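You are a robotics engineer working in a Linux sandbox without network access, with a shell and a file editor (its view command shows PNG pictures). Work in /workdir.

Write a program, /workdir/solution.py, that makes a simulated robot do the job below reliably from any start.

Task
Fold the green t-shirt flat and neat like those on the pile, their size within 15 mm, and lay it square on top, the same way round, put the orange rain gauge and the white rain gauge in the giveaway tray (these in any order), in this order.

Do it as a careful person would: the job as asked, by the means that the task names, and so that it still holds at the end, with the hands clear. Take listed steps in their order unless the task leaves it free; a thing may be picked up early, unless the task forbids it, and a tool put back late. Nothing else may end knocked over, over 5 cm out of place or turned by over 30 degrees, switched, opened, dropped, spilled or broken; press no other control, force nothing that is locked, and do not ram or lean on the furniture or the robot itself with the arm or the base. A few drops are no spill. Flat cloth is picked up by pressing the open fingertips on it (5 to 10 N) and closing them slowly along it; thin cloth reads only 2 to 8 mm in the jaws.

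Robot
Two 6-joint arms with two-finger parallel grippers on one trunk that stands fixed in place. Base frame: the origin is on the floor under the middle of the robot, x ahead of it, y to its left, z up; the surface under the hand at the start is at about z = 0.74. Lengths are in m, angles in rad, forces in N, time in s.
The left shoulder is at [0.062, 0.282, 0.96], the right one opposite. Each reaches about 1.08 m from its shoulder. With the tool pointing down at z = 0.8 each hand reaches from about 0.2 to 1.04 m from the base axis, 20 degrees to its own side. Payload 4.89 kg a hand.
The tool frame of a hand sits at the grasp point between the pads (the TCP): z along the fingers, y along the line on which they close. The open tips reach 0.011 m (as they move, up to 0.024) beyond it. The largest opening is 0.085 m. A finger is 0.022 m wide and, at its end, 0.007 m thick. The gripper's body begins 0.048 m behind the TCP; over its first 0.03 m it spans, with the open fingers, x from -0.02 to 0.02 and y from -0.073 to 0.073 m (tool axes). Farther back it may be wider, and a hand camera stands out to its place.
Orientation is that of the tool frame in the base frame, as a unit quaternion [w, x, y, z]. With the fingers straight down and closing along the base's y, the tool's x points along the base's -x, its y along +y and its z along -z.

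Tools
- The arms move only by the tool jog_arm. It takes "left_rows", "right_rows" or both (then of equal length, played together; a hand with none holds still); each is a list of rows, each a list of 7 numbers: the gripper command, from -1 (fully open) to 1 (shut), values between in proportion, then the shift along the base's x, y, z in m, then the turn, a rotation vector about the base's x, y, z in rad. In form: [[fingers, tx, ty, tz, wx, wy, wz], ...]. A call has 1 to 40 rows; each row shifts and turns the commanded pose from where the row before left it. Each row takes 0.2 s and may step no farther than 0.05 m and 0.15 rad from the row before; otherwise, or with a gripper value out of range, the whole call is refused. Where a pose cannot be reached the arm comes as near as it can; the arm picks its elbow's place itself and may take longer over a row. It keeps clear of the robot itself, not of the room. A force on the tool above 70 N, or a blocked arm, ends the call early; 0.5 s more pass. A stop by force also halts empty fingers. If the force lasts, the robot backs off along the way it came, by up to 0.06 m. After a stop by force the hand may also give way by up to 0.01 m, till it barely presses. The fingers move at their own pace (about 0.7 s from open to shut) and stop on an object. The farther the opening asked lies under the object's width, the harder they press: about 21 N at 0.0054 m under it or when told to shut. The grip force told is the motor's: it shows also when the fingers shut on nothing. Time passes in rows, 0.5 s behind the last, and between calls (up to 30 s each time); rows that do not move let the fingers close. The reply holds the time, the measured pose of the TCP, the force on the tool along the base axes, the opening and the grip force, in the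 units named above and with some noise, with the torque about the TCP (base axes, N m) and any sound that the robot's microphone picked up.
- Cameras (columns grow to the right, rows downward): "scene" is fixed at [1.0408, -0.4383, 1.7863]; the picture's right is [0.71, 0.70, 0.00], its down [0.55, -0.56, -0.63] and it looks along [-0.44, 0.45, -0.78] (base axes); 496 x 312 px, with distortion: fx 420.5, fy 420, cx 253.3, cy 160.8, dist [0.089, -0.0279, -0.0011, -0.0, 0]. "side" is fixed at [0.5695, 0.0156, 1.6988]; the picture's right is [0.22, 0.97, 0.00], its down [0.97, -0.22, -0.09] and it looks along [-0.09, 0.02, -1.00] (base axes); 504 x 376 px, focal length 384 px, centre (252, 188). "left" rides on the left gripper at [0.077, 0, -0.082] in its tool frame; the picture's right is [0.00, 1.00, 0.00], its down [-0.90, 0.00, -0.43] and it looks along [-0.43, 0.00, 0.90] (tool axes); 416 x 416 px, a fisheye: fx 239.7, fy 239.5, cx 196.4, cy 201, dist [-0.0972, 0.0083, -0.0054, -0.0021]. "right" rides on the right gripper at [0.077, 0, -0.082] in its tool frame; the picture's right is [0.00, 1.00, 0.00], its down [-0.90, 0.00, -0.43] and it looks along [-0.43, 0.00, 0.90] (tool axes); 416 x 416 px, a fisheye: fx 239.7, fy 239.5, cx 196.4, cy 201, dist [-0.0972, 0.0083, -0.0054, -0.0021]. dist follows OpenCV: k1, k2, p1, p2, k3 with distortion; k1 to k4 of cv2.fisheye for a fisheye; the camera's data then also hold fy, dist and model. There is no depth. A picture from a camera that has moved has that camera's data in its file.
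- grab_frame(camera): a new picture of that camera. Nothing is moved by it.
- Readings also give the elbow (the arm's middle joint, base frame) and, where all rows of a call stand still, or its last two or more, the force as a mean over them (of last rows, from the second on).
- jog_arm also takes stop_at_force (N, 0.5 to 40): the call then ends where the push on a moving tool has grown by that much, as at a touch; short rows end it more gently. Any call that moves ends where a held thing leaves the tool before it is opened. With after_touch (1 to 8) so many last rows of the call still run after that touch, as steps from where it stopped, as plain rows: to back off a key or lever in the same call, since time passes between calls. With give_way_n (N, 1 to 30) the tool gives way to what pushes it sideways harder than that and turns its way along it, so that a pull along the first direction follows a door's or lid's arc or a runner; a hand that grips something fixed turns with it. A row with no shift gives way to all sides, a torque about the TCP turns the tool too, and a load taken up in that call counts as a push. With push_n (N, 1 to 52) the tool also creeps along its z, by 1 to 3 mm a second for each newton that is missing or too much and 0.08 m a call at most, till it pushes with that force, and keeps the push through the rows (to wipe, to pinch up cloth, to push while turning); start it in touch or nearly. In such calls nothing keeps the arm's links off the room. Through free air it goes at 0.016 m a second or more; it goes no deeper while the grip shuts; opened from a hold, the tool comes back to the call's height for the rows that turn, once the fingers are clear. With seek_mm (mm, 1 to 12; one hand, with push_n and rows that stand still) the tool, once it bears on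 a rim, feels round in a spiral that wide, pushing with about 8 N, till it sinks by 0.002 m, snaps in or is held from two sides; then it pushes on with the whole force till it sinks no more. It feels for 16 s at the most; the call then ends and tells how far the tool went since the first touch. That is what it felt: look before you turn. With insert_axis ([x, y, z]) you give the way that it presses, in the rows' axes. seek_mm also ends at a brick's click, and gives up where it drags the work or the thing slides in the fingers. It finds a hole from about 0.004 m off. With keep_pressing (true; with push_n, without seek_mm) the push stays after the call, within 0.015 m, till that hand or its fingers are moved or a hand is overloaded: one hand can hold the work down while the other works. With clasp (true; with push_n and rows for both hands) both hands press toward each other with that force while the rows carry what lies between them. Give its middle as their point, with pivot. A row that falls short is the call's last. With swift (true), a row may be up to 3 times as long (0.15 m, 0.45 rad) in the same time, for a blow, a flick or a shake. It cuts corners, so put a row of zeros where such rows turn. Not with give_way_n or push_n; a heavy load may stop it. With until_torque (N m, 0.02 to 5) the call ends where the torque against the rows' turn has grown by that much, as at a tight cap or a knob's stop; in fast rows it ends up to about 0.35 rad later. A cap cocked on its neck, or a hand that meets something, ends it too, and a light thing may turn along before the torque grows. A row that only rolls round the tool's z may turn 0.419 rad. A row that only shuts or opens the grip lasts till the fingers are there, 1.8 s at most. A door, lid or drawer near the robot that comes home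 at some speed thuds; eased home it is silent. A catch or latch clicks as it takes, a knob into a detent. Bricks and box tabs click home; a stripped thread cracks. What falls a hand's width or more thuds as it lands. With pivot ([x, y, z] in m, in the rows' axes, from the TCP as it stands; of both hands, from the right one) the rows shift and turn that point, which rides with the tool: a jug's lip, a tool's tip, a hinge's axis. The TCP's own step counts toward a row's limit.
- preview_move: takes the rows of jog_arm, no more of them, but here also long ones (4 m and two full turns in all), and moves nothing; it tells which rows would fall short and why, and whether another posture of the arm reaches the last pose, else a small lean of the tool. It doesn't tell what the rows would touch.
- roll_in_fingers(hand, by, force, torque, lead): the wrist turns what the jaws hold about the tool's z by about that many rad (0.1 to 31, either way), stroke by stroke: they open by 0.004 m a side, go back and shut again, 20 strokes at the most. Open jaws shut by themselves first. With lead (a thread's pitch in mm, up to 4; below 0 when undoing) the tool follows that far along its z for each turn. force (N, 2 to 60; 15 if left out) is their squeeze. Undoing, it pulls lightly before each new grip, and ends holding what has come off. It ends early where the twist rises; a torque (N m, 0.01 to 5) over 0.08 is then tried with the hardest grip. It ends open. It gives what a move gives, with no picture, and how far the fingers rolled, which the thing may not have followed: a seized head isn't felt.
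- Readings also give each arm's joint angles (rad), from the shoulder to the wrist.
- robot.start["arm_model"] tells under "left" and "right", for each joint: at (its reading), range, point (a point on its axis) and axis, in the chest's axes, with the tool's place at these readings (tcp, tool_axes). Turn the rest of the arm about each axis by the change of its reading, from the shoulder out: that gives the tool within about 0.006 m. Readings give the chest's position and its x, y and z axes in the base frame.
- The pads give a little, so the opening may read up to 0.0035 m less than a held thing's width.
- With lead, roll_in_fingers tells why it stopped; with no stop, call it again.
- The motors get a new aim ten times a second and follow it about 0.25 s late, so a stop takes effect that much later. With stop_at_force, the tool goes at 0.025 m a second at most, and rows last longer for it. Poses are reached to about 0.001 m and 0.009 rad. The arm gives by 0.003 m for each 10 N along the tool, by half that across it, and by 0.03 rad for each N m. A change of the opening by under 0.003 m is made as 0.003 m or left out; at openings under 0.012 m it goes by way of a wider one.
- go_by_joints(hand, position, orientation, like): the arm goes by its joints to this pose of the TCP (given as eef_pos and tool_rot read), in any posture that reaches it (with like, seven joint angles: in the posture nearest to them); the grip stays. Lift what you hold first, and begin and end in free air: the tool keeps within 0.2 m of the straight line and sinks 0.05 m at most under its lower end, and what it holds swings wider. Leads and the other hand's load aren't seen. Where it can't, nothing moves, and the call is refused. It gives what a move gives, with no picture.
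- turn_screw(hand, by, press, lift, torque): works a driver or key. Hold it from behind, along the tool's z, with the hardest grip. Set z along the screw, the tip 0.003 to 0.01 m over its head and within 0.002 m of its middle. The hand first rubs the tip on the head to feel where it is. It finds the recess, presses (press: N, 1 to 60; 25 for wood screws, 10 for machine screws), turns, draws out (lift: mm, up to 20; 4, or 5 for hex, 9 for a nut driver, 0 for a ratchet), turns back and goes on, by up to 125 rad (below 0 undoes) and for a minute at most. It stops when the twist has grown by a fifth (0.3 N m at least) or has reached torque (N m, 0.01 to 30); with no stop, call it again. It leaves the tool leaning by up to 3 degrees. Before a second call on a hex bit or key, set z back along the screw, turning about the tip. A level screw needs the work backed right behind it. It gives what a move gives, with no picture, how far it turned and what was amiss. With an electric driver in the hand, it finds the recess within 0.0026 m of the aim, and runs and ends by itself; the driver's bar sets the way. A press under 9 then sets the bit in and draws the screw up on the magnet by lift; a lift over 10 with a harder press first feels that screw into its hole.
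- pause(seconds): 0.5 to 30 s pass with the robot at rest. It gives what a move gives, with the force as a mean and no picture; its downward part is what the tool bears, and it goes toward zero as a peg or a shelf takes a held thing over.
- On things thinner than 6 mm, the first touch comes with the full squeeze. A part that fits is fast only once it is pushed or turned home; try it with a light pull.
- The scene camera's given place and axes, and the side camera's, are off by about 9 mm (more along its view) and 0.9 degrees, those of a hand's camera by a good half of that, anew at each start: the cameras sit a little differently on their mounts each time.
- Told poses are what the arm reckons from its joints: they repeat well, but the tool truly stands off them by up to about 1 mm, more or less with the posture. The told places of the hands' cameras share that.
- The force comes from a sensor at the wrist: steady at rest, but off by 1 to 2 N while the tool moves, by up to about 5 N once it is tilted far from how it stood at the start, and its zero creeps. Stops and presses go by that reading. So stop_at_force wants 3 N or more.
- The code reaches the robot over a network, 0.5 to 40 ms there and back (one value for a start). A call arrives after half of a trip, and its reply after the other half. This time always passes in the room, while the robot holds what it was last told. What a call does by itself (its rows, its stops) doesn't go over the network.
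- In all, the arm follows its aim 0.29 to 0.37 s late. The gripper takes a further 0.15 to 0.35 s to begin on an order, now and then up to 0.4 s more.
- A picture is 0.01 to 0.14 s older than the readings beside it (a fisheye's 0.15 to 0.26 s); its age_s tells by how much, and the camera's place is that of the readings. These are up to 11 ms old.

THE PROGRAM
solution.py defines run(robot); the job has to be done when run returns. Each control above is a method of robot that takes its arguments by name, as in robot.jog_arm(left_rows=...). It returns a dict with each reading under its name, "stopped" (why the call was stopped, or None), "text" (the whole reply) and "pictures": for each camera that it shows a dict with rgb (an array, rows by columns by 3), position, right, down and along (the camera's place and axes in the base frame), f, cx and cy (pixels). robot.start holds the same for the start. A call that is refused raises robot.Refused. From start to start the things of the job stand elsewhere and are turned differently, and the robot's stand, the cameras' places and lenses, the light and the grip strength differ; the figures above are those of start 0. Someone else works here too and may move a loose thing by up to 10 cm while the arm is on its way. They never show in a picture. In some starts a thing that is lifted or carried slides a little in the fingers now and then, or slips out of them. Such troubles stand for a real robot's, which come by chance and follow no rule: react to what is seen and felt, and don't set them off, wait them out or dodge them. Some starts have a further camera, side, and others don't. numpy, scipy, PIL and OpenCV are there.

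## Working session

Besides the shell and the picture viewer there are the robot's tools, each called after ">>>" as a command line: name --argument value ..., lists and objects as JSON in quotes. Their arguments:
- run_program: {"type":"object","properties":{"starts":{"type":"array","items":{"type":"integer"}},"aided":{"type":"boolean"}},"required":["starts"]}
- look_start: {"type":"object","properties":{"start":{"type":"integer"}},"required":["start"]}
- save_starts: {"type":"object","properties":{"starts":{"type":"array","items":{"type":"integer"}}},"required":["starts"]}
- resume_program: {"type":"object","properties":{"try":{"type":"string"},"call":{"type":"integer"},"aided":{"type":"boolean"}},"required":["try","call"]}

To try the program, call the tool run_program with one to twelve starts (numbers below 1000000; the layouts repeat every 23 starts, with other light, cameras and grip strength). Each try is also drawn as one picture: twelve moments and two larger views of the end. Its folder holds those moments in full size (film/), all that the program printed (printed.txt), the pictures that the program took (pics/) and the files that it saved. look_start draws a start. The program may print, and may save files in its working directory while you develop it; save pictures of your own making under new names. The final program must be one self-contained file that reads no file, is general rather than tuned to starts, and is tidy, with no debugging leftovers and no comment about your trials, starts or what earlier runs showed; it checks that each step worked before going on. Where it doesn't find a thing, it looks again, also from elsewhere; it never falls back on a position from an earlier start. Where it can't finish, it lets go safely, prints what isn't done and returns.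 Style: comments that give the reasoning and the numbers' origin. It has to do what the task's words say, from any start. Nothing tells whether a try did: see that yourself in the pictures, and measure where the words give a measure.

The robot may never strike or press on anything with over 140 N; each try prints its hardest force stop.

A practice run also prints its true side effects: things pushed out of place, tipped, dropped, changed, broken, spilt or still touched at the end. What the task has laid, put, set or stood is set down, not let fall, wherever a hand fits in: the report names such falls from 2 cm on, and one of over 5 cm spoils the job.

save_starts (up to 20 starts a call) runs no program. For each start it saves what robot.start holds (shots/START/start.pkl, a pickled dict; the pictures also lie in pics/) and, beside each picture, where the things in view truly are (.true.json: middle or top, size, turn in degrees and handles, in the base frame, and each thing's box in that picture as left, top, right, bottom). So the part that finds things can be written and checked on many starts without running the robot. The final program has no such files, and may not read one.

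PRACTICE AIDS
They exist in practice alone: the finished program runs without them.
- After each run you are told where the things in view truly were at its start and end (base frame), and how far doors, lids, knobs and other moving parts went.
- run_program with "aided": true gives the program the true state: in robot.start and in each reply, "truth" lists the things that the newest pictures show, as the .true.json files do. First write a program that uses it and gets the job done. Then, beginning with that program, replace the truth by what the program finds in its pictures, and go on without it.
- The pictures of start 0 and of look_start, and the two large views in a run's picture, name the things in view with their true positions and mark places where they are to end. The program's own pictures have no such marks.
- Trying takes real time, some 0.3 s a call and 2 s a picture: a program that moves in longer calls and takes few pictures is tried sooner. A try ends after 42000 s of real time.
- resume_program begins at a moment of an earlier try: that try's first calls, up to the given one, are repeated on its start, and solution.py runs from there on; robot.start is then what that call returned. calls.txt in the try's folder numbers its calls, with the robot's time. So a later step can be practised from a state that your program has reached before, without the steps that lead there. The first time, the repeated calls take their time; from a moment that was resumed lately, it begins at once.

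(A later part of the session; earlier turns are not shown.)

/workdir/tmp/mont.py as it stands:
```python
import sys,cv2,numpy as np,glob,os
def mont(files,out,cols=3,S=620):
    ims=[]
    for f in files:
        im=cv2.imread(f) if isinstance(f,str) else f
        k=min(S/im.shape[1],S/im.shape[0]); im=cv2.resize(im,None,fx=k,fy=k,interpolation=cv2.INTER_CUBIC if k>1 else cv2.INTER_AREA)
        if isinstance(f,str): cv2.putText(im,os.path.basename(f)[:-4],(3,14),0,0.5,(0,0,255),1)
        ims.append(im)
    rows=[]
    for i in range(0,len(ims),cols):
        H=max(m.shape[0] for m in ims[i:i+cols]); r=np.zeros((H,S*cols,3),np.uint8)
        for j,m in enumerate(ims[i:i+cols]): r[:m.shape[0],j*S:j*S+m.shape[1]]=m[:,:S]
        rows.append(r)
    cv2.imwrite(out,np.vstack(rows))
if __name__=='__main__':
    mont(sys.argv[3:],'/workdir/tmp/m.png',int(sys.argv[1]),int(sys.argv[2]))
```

>>> run_program --starts '[11500,11503,11508,11510,11512,11515,11516,11517,11518,11521,11548,11566]'

```text
start 11500: the program ran to its end; ended at 349 s after 233 calls; force stops 0; side effects: none; picture: runs/068_start11500/film.png
truly, at the start (base frame, m): green t-shirt middle [0.683, -0.087, 0.766], its own corners (two of the hem, then the upper outer ends) [[0.625, -0.099, 0.746], [0.659, -0.058, 0.742], [0.687, -0.122, 0.741], [0.709, 0.057, 0.747]], the middle of its top edge [0.73, -0.057, 0.742], 21% lying open; orange rain gauge middle [0.677, 0.161, 0.788], turned 152.0 degrees; giveaway tray top [0.5, 0.247, 0.744], turned -96.0 degrees; white rain gauge middle [0.75, 0.267, 0.788], turned 128.0 degrees; giveaway tray middle [0.5, 0.247, 0.76], turned -96.0 degrees; brochure box middle [1.045, 0.37, 0.785], turned -86.0 degrees; folded green t-shirt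 middle [0.652, -0.527, 0.792], turned -67.0 degrees; folded green t-shirt middle [0.655, -0.521, 0.771], turned -66.0 degrees
truly, at the end (base frame, m): green t-shirt middle [0.651, -0.526, 0.811], its own corners (two of the hem, then the upper outer ends) [[0.747, -0.434, 0.805], [0.755, -0.516, 0.804], [0.65, -0.481, 0.803], [0.686, -0.55, 0.814]], the middle of its top edge [0.767, -0.477, 0.808], 30% lying open; orange rain gauge middle [0.494, 0.21, 0.792], turned -124.0 degrees; giveaway tray top [0.498, 0.247, 0.744], turned -96.0 degrees; white rain gauge middle [0.503, 0.284, 0.792], turned -147.0 degrees; folded green t-shirt middle [0.656, -0.523, 0.792], turned -66.0 degrees; folded green t-shirt middle [0.659, -0.518, 0.771], turned -65.0 degrees; folded green t-shirt middle [0.658, -0.524, 0.75], turned -67.0 degrees; giveaway tray middle [0.498, 0.247, 0.76], turned -96.0 degrees
The folded shirt measures 0.257 by 0.222 m.
The shirt is on the pile and both gauges are in the tray.

start 11503: the program ran to its end; ended at 366 s after 238 calls; force stops 0; side effects: none; picture: runs/068_start11503/film.png
truly, at the start (base frame, m): green t-shirt middle [0.64, -0.207, 0.766], its own corners (two of the hem, then the upper outer ends) [[0.592, -0.243, 0.746], [0.606, -0.191, 0.742], [0.658, -0.236, 0.741], [0.601, -0.066, 0.747]], the middle of its top edge [0.669, -0.159, 0.742], 20% lying open; orange rain gauge middle [0.77, 0.05, 0.788], turned -114.0 degrees; giveaway tray top [0.524, 0.135, 0.744], turned -73.0 degrees; white rain gauge middle [0.667, 0.138, 0.788], turned 42.0 degrees; giveaway tray middle [0.524, 0.135, 0.76], turned -73.0 degrees; folded green t-shirt middle [0.644, -0.696, 0.792], turned -64.0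 degrees; folded green t-shirt middle [0.646, -0.69, 0.771], turned -63.0 degrees
truly, at the end (base frame, m): green t-shirt middle [0.633, -0.695, 0.811], its own corners (two of the hem, then the upper outer ends) [[0.726, -0.599, 0.804], [0.726, -0.656, 0.804], [0.633, -0.636, 0.803], [0.665, -0.724, 0.811]], the middle of its top edge [0.745, -0.637, 0.807], 29% lying open; orange rain gauge middle [0.534, 0.1, 0.792], turned 174.0 degrees; giveaway tray top [0.522, 0.134, 0.744], turned -72.0 degrees; white rain gauge middle [0.511, 0.169, 0.792], turned -31.0 degrees; folded green t-shirt middle [0.644, -0.692, 0.792], turned -63.0 degrees; folded green t-shirt middle [0.647, -0.687, 0.771], turned -62.0 degrees; folded green t-shirt middle [0.647, -0.693, 0.75], turned -63.0 degrees; giveaway tray middle [0.522, 0.134, 0.76], turned -72.0 degrees
The folded shirt measures 0.253 by 0.215 m.
The shirt is on the pile and both gauges are in the tray.

start 11508: the program ran to its end; ended at 365 s after 239 calls; force stops 0; side effects: none; picture: runs/068_start11508/film.png
truly, at the start (base frame, m): green t-shirt middle [0.48, -0.209, 0.766], its own corners (two of the hem, then the upper outer ends) [[0.425, -0.232, 0.746], [0.451, -0.185, 0.742], [0.489, -0.242, 0.741], [0.479, -0.063, 0.747]], the middle of its top edge [0.52, -0.171, 0.742], 20% lying open; orange rain gauge middle [0.666, -0.015, 0.788], turned -6.0 degrees; giveaway tray top [0.501, 0.221, 0.744], turned 179.0 degrees; white rain gauge middle [0.566, -0.039, 0.788], turned 158.0 degrees; giveaway tray middle [0.501, 0.221, 0.76], turned 179.0 degrees
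truly, at the end (base frame, m): green t-shirt middle [0.462, -0.721, 0.811], its own corners (two of the hem, then the upper outer ends) [[0.557, -0.635, 0.804], [0.567, -0.682, 0.803], [0.457, -0.673, 0.803], [0.493, -0.747, 0.815]], the middle of its top edge [0.574, -0.668, 0.811], 29% lying open; orange rain gauge middle [0.465, 0.223, 0.792], turned -29.0 degrees; giveaway tray top [0.502, 0.221, 0.744], turned 179.0 degrees; white rain gauge middle [0.539, 0.222, 0.792], turned 157.0 degrees; giveaway tray middle [0.502, 0.221, 0.76], turned 179.0 degrees; folded green t-shirt middle [0.472, -0.717, 0.792], turned -67.0 degrees; folded green t-shirt middle [0.475, -0.712, 0.771], turned -65.0 degrees; folded green t-shirt middle [0.474, -0.718, 0.75], turned -67.0 degrees
The folded shirt measures 0.248 by 0.218 m.
The shirt is on the pile and both gauges are in the tray.

start 11510: the program ran to its end; ended at 335 s after 211 calls; force stops 0; side effects: none; picture: runs/068_start11510/film.png
truly, at the start (base frame, m): green t-shirt middle [0.453, 0.086, 0.766], its own corners (two of the hem, then the upper outer ends) [[0.405, 0.051, 0.746], [0.419, 0.102, 0.742], [0.47, 0.056, 0.741], [0.416, 0.228, 0.747]], the middle of its top edge [0.482, 0.133, 0.742], 20% lying open; orange rain gauge middle [0.525, 0.214, 0.788], turned -180.0 degrees; giveaway tray top [0.353, 0.317, 0.744], turned -111.0 degrees; white rain gauge middle [0.644, 0.336, 0.788], turned -29.0 degrees; giveaway tray middle [0.353, 0.317, 0.76], turned -111.0 degrees; folded green t-shirt middle [0.469, -0.315, 0.792], turned -69.0 degrees; folded green t-shirt middle [0.472, -0.309, 0.771], turned -68.0 degrees; folded green t-shirt middle [0.47, -0.314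, 0.75], turned -71.0 degrees; brochure box middle [0.845, 0.57, 0.785], turned -86.0 degrees; sticker box middle [0.845, 0.35, 0.765], turned -97.0 degrees
truly, at the end (base frame, m): green t-shirt middle [0.466, -0.315, 0.812], its own corners (two of the hem, then the upper outer ends) [[0.563, -0.23, 0.804], [0.56, -0.279, 0.803], [0.463, -0.26, 0.803], [0.498, -0.337, 0.817]], the middle of its top edge [0.582, -0.264, 0.808], 28% lying open; orange rain gauge middle [0.343, 0.284, 0.792], turned -111.0 degrees; giveaway tray top [0.354, 0.318, 0.744], turned -111.0 degrees; white rain gauge middle [0.368, 0.353, 0.792], turned 39.0 degrees; folded green t-shirt middle [0.472, -0.313, 0.792], turned -68.0 degrees; folded green t-shirt middle [0.475, -0.307, 0.771], turned -67.0 degrees; folded green t-shirt middle [0.473, -0.312, 0.75], turned -69.0 degrees; brochure box middle [0.845, 0.57, 0.785], turned -86.0 degrees
The folded shirt measures 0.255 by 0.215 m.
The shirt is on the pile and both gauges are in the tray.

start 11512: the program ran to its end; ended at 776 s after 426 calls; force stops 0; side effects: none; picture: runs/068_start11512/film.png
truly, at the start (base frame, m): green t-shirt middle [0.75, -0.275, 0.766], its own corners (two of the hem, then the upper outer ends) [[0.702, -0.309, 0.746], [0.717, -0.258, 0.742], [0.767, -0.305, 0.741], [0.717, -0.133, 0.747]], the middle of its top edge [0.781, -0.229, 0.742], 20% lying open; orange rain gauge middle [0.811, 0.266, 0.788], turned 112.0 degrees; giveaway tray top [0.607, 0.152, 0.744], turned -80.0 degrees; white rain gauge middle [0.776, -0.007, 0.788], turned 111.0 degrees
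truly, at the end (base frame, m): green t-shirt middle [0.611, -0.778, 0.812], its own corners (two of the hem, then the upper outer ends) [[0.748, -0.719, 0.804], [0.678, -0.806, 0.804], [0.64, -0.738, 0.803], [0.613, -0.817, 0.812]], the middle of its top edge [0.733, -0.773, 0.809], 30% lying open; orange rain gauge middle [0.614, 0.115, 0.792], turned 28.0 degrees; giveaway tray top [0.607, 0.151, 0.744], turned -79.0 degrees; white rain gauge middle [0.6, 0.187, 0.792], turned 30.0 degrees; giveaway tray middle [0.607, 0.151, 0.76], turned -79.0 degrees; folded green t-shirt middle [0.622, -0.776, 0.792], turned -91.0 degrees; folded green t-shirt middle [0.628, -0.773, 0.771], turned -90.0 degrees; folded green t-shirt middle [0.627, -0.778, 0.75], turned -90.0 degrees
Once more: it does not lie square
Once more: the shirt hung short, so it was not held by a corner
Once more: the shirt hung short, so it was not held by a corner
The folded shirt measures 0.255 by 0.219 m.
The shirt is on the pile and both gauges are in the tray.

start 11515: the program ran to its end; ended at 547 s after 322 calls; force stops 0; side effects: none; picture: runs/068_start11515/film.png
truly, at the start (base frame, m): green t-shirt middle [0.662, -0.185, 0.766], its own corners (two of the hem, then the upper outer ends) [[0.61, -0.216, 0.746], [0.63, -0.166, 0.742], [0.676, -0.217, 0.741], [0.64, -0.041, 0.747]], the middle of its top edge [0.696, -0.142, 0.742], 20% lying open; orange rain gauge middle [0.699, 0.237, 0.788], turned -10.0 degrees; giveaway tray top [0.68, 0.097, 0.744], turned 94.0 degrees; white rain gauge middle [0.602, 0.364, 0.788], turned 123.0 degrees; giveaway tray middle [0.68, 0.097, 0.76], turned 94.0 degrees; folded green t-shirt middle [0.676,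 -0.47, 0.792], turned -62.0 degrees; folded green t-shirt middle [0.678, -0.464, 0.771], turned -61.0 degrees
truly, at the end (base frame, m): green t-shirt middle [0.667, -0.469, 0.811], its own corners (two of the hem, then the upper outer ends) [[0.752, -0.364, 0.804], [0.764, -0.429, 0.804], [0.666, -0.417, 0.803], [0.706, -0.496, 0.812]], the middle of its top edge [0.773, -0.404, 0.808], 29% lying open; orange rain gauge middle [0.683, 0.065, 0.792], turned -95.0 degrees; giveaway tray top [0.68, 0.1, 0.744], turned 94.0 degrees; white rain gauge middle [0.678, 0.139, 0.792], turned 37.0 degrees; folded green t-shirt middle [0.676, -0.464, 0.792], turned -62.0 degrees; folded green t-shirt middle [0.679, -0.46, 0.771], turned -60.0 degrees; folded green t-shirt middle [0.679, -0.465, 0.75], turned -62.0 degrees
The folded shirt measures 0.259 by 0.218 m.
Once more: it is not safely of the pile's size
The folded shirt measures 0.250 by 0.220 m.
The shirt is on the pile and both gauges are in the tray.

start 11516: the program ran to its end; ended at 328 s after 211 calls; force stops 0; side effects: none; picture: runs/068_start11516/film.png
truly, at the start (base frame, m): green t-shirt middle [0.561, -0.119, 0.766], its own corners (two of the hem, then the upper outer ends) [[0.502, -0.129, 0.746], [0.538, -0.089, 0.742], [0.563, -0.154, 0.741], [0.591, 0.024, 0.747]], the middle of its top edge [0.608, -0.09, 0.742], 20% lying open; orange rain gauge middle [0.534, 0.191, 0.788], turned 91.0 degrees; giveaway tray top [0.342, 0.243, 0.744], turned -90.0 degrees; white rain gauge middle [0.699, 0.253, 0.788], turned 66.0 degrees; giveaway tray middle [0.342, 0.243, 0.76], turned -90.0 degrees
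truly, at the end (base frame, m): green t-shirt middle [0.536, -0.502, 0.812], its own corners (two of the hem, then the upper outer ends) [[0.668, -0.495, 0.807], [0.633, -0.548, 0.804], [0.568, -0.471, 0.803], [0.537, -0.544, 0.812]], the middle of its top edge [0.648, -0.539, 0.81], 29% lying open; orange rain gauge middle [0.338, 0.208, 0.792], turned -170.0 degrees; giveaway tray top [0.34, 0.243, 0.744], turned -90.0 degrees; white rain gauge middle [0.34, 0.281, 0.792], turned 161.0 degrees; folded green t-shirt middle [0.543, -0.503, 0.792], turned -111.0 degrees; folded green t-shirt middle [0.548, -0.502, 0.771], turned -110.0 degrees; folded green t-shirt middle [0.542, -0.503, 0.75], turned -112.0 degrees; giveaway tray middle [0.34, 0.243, 0.76], turned -90.0 degrees
The folded shirt measures 0.248 by 0.219 m.
The shirt is on the pile and both gauges are in the tray.

start 11517: the program ran to its end; ended at 370 s after 238 calls; force stops 0; side effects: none; picture: runs/068_start11517/film.png
truly, at the start (base frame, m): green t-shirt middle [0.518, -0.363, 0.766], its own corners (two of the hem, then the upper outer ends) [[0.468, -0.396, 0.746], [0.486, -0.345, 0.742], [0.534, -0.394, 0.741], [0.49, -0.22, 0.747]], the middle of its top edge [0.551, -0.318, 0.742], 20% lying open; orange rain gauge middle [0.696, 0.056, 0.788], turned 91.0 degrees; giveaway tray top [0.415, 0.051, 0.744], turned 144.0 degrees; white rain gauge middle [0.679, 0.145, 0.788], turned -158.0 degrees; brochure box middle [0.895, 0.22, 0.785], turned -86.0 degrees; giveaway tray middle [0.415, 0.051, 0.76], turned 144.0 degrees; sticker box middle [0.895, 0.0, 0.765], turned -97.0 degrees
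truly, at the end (base frame, m): green t-shirt middle [0.556, -0.767, 0.811], its own corners (two of the hem, then the upper outer ends) [[0.684, -0.725, 0.804], [0.652, -0.805, 0.806], [0.585, -0.724, 0.803], [0.563, -0.807, 0.817]], the middle of its top edge [0.679, -0.786, 0.809], 29% lying open; orange rain gauge middle [0.446, 0.029, 0.792], turned 54.0 degrees; giveaway tray top [0.416, 0.051, 0.744], turned 144.0 degrees; white rain gauge middle [0.386, 0.073, 0.792], turned -172.0 degrees; folded green t-shirt middle [0.57, -0.768, 0.792], turned -100.0 degrees; folded green t-shirt middle [0.575, -0.773, 0.771], turned -99.0 degrees; folded green t-shirt middle [0.571, -0.779, 0.75], turned -101.0 degrees
The folded shirt measures 0.254 by 0.220 m.
The shirt is on the pile and both gauges are in the tray.

start 11518: the program ran to its end; ended at 399 s after 240 calls; force stops 0; side effects: none; picture: runs/068_start11518/film.png
truly, at the start (base frame, m): green t-shirt middle [0.531, -0.153, 0.766], its own corners (two of the hem, then the upper outer ends) [[0.479, -0.183, 0.746], [0.499, -0.133, 0.742], [0.544, -0.186, 0.741], [0.512, -0.009, 0.747]], the middle of its top edge [0.566, -0.111, 0.742], 20% lying open; orange rain gauge middle [0.603, 0.299, 0.788], turned -170.0 degrees; giveaway tray top [0.399, 0.202, 0.744], turned -102.0 degrees; white rain gauge middle [0.63, 0.109, 0.788], turned 149.0 degrees; brochure box middle [0.895, 0.42, 0.785], turned -86.0 degrees; giveaway tray middle [0.399, 0.202, 0.76], turned -102.0 degrees; sticker box middle [0.895, 0.2, 0.765], turned -97.0 degrees
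truly, at the end (base frame, m): green t-shirt middle [0.433, -0.558, 0.811], its own corners (two of the hem, then the upper outer ends) [[0.558, -0.473, 0.803], [0.528, -0.55, 0.803], [0.452, -0.51, 0.803], [0.44, -0.585, 0.811]], the middle of its top edge [0.551, -0.531, 0.809], 30% lying open; orange rain gauge middle [0.392, 0.167, 0.792], turned -93.0 degrees; giveaway tray top [0.399, 0.203, 0.744], turned -103.0 degrees; white rain gauge middle [0.407, 0.24, 0.792], turned -134.0 degrees; folded green t-shirt middle [0.445, -0.554, 0.792], turned -81.0 degrees; folded green t-shirt middle [0.451, -0.543, 0.771], turned -80.0 degrees; folded green t-shirt middle [0.448, -0.548, 0.75], turned -82.0 degrees; giveaway tray middle [0.399, 0.203, 0.76], turned -103.0 degrees
The folded shirt measures 0.252 by 0.221 m.
The shirt is on the pile and both gauges are in the tray.

start 11521: the program ran to its end; ended at 342 s after 225 calls; force stops 0; side effects: none; picture: runs/068_start11521/film.png
truly, at the start (base frame, m): green t-shirt middle [0.636, -0.271, 0.766], its own corners (two of the hem, then the upper outer ends) [[0.582, -0.296, 0.746], [0.606, -0.248, 0.742], [0.647, -0.304, 0.741], [0.63, -0.125, 0.747]], the middle of its top edge [0.675, -0.231, 0.742], 20% lying open; orange rain gauge middle [0.689, 0.325, 0.788], turned 70.0 degrees; giveaway tray top [0.559, 0.087, 0.744], turned -61.0 degrees; white rain gauge middle [0.695, 0.245, 0.788], turned 110.0 degrees; giveaway tray middle [0.559, 0.087, 0.76], turned -61.0 degrees
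truly, at the end (base frame, m): green t-shirt middle [0.533, -0.672, 0.811], its own corners (two of the hem, then the upper outer ends) [[0.651, -0.615, 0.804], [0.638, -0.68, 0.804], [0.556, -0.629, 0.803], [0.552, -0.707, 0.812]], the middle of its top edge [0.653, -0.642, 0.81], 29% lying open; orange rain gauge middle [0.577, 0.053, 0.792], turned 54.0 degrees; giveaway tray top [0.558, 0.086, 0.744], turned -60.0 degrees; white rain gauge middle [0.541, 0.117, 0.792], turned 47.0 degrees; folded green t-shirt middle [0.542, -0.671, 0.792], turned -81.0 degrees; folded green t-shirt middle [0.549, -0.66, 0.771], turned -80.0 degrees; folded green t-shirt middle [0.546, -0.665, 0.75], turned -82.0 degrees; giveaway tray middle [0.558, 0.086, 0.76], turned -60.0 degrees
The folded shirt measures 0.250 by 0.224 m.
The shirt is on the pile and both gauges are in the tray.

start 11548: the program ran to its end; ended at 369 s after 237 calls; force stops 0; side effects: none; picture: runs/068_start11548/film.png
truly, at the start (base frame, m): green t-shirt middle [0.826, -0.377, 0.766], its own corners (two of the hem, then the upper outer ends) [[0.784, -0.418, 0.746], [0.791, -0.365, 0.742], [0.848, -0.404, 0.741], [0.771, -0.241, 0.747]], the middle of its top edge [0.849, -0.326, 0.742], 20% lying open; orange rain gauge middle [0.942, 0.064, 0.788], turned -45.0 degrees; giveaway tray top [0.768, 0.021, 0.744], turned -89.0 degrees; white rain gauge middle [0.899, -0.088, 0.788], turned -13.0 degrees; giveaway tray middle [0.768, 0.021, 0.76], turned -89.0 degrees
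truly, at the end (base frame, m): green t-shirt middle [0.845, -0.684, 0.811], its own corners (two of the hem, then the upper outer ends) [[0.994, -0.68, 0.803], [0.94, -0.739, 0.804], [0.881, -0.652, 0.803], [0.831, -0.723, 0.814]], the middle of its top edge [0.954, -0.729, 0.809], 30% lying open; orange rain gauge middle [0.77, -0.015, 0.792], turned -133.0 degrees; giveaway tray top [0.767, 0.023, 0.744], turned -88.0 degrees; white rain gauge middle [0.766, 0.061, 0.792], turned -100.0 degrees; folded green t-shirt middle [0.859, -0.69, 0.792], turned -117.0 degrees; folded green t-shirt middle [0.864, -0.686, 0.771], turned -116.0 degrees; folded green t-shirt middle [0.859, -0.689, 0.75], turned -117.0 degrees
The folded shirt measures 0.250 by 0.221 m.
The shirt is on the pile and both gauges are in the tray.

start 11566: the program ran to its end; ended at 388 s after 242 calls; force stops 0; side effects: none; picture: runs/068_start11566/film.png
truly, at the start (base frame, m): green t-shirt middle [0.891, 0.088, 0.766], its own corners (two of the hem, then the upper outer ends) [[0.841, 0.055, 0.746], [0.858, 0.106, 0.742], [0.907, 0.057, 0.741], [0.863, 0.231, 0.747]], the middle of its top edge [0.923, 0.133, 0.742], 20% lying open; orange rain gauge middle [0.773, 0.302, 0.788], turned 61.0 degrees; giveaway tray top [0.725, 0.464, 0.744], turned -90.0 degrees; white rain gauge middle [0.917, 0.445, 0.788], turned 84.0 degrees; giveaway tray middle [0.725, 0.464, 0.76], turned -90.0 degrees
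truly, at the end (base frame, m): green t-shirt middle [0.902, -0.368, 0.812], its own corners (two of the hem, then the upper outer ends) [[1.024, -0.343, 0.804], [1.003, -0.398, 0.804], [0.952, -0.336, 0.803], [0.905, -0.402, 0.812]], the middle of its top edge [1.028, -0.37, 0.807], 29% lying open; orange rain gauge middle [0.723, 0.427, 0.792], turned 151.0 degrees; giveaway tray top [0.722, 0.464, 0.744], turned -90.0 degrees; white rain gauge middle [0.722, 0.501, 0.792], turned 173.0 degrees; folded green t-shirt middle [0.911, -0.368, 0.792], turned -98.0 degrees; folded green t-shirt middle [0.915, -0.37, 0.771], turned -97.0 degrees; folded green t-shirt middle [0.91, -0.375, 0.75], turned -98.0 degrees; giveaway tray middle [0.722, 0.464, 0.76], turned -90.0 degrees
The folded shirt measures 0.252 by 0.221 m.
The shirt is on the pile and both gauges are in the tray.
```

```bash
cd /workdir; python tmp/ev.py 068 11500:0.656:-0.523:-66 11503:0.644:-0.692:-63 11508:0.472:-0.717:-67 11510:0.472:-0.313:-68 11512:0.622:-0.776:-91 11515:0.676:-0.464:-62 11516:0.543:-0.503:-111 11517:0.57:-0.768:-100 11518:0.445:-0.554:-81 11521:0.542:-0.671:-81 11548:0.859:-0.69:-117 11566:0.911:-0.368:-98; cmp solution.py old/solution068.py && python -m py_compile solution.py && echo same; grep -n -E "open\(|imwrite|pickle|truth|sys\.path|np\.load|np\.save|TODO|debug|start [0-9]|layout|trial" solution.py; grep -n "print(" solution.py | cut -c1-150; awk 'length>130' solution.py | wc -l
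```

```text
11500 fit 0.22 pile moved 0.005 0.8deg | x -0.126 0.130 y -0.112 0.109 size 0.256 x 0.221 | box 0.253 x 0.223 turn -1.6 fill 0.94 letters -1.7deg
11503 fit 0.20 pile moved 0.004 0.2deg | x -0.128 0.125 y -0.105 0.110 size 0.253 x 0.215 | box 0.251 x 0.216 turn -0.7 fill 0.94 letters 1.5deg
11508 fit 0.12 pile moved 0.007 -0.1deg | x -0.125 0.123 y -0.108 0.111 size 0.248 x 0.219 | box 0.247 x 0.217 turn 1.1 fill 0.95 letters 1.5deg
11510 fit 0.29 pile moved 0.004 1.1deg | x -0.125 0.129 y -0.105 0.109 size 0.254 x 0.214 | box 0.254 x 0.212 turn 1.5 fill 0.94 letters 2.0deg
11512 fit 0.20 pile moved 0.007 -0.4deg | x -0.126 0.128 y -0.111 0.107 size 0.254 x 0.218 | box 0.254 x 0.218 turn -0.0 fill 0.94 letters 2.9deg
11515 fit 0.20 pile moved 0.006 0.2deg | x -0.126 0.124 y -0.110 0.110 size 0.250 x 0.220 | box 0.252 x 0.218 turn 1.1 fill 0.93 letters 2.0deg
11516 fit 0.23 pile moved 0.004 0.5deg | x -0.122 0.124 y -0.111 0.109 size 0.246 x 0.220 | box 0.245 x 0.219 turn 0.6 fill 0.95 letters 2.4deg
11517 fit 0.28 pile moved 0.004 0.8deg | x -0.131 0.121 y -0.111 0.109 size 0.252 x 0.220 | box 0.251 x 0.220 turn 0.2 fill 0.94 letters 0.6deg
11518 fit 0.20 pile moved 0.008 1.3deg | x -0.131 0.121 y -0.113 0.106 size 0.252 x 0.219 | box 0.251 x 0.220 turn -0.5 fill 0.94 letters 2.0deg
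11521 fit 0.24 pile moved 0.003 0.5deg | x -0.125 0.124 y -0.110 0.113 size 0.249 x 0.223 | box 0.249 x 0.222 turn 0.7 fill 0.94 letters 1.5deg
11548 fit 0.32 pile moved 0.005 0.1deg | x -0.130 0.120 y -0.111 0.109 size 0.250 x 0.220 | box 0.248 x 0.219 turn 0.9 fill 0.96 letters 2.0deg
11566 fit 0.28 pile moved 0.013 0.5deg | x -0.125 0.125 y -0.110 0.110 size 0.250 x 0.220 | box 0.250 x 0.220 turn 0.0 fill 0.93 letters 3.8deg
same
915:                print("Once more:", setback)
1136:                print("Once more:", setback)
1469:                print("Once more:", setback)
1564:        print("The folded shirt measures {:.3f} by {:.3f} m.".format(*size))
1578:            print("Once more:", setback)
1595:            print("Once more:", flaw)
1622:        print("Nothing is done:", setback)
1641:    print("Not done: " + "; ".join(undone) if undone else "The shirt is on the pile and both gauges are in the tray.")
0
```

View /workdir/tmp/m.png

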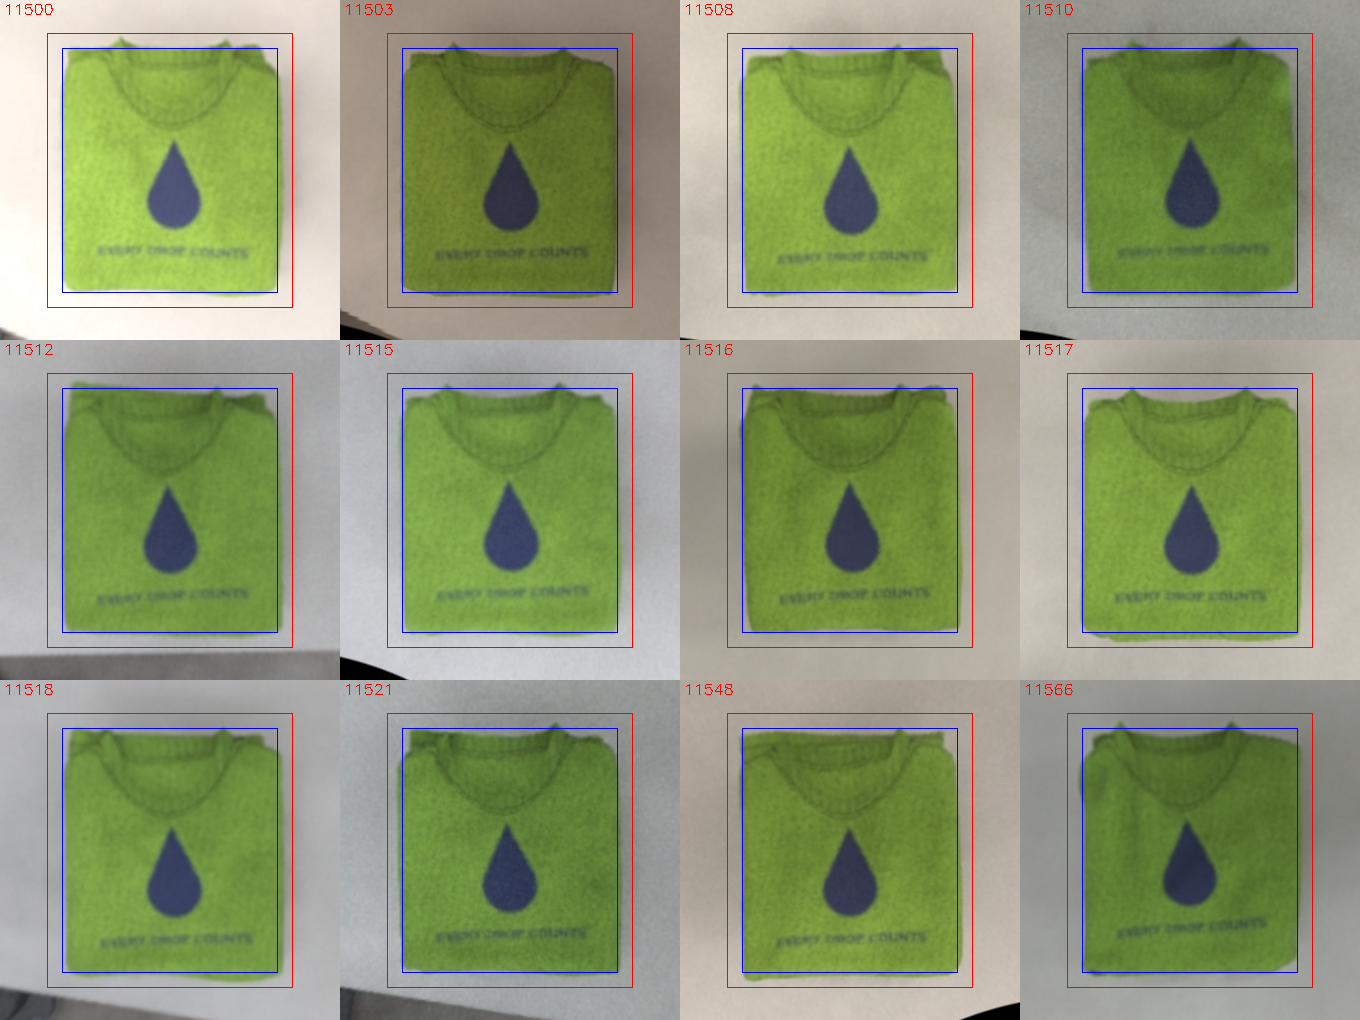

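View /workdir/runs/068_start11512/film.png

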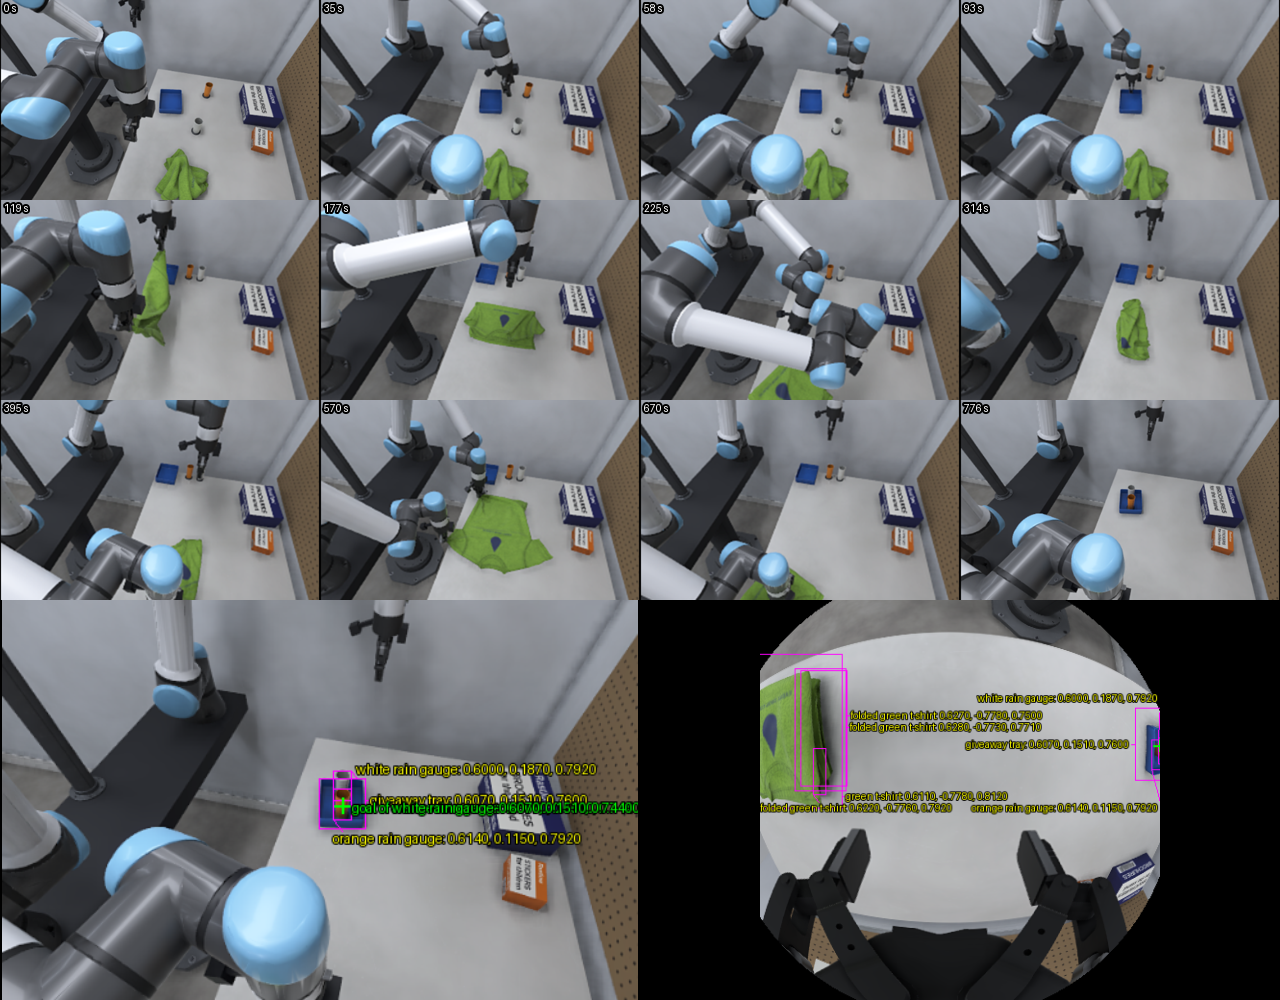

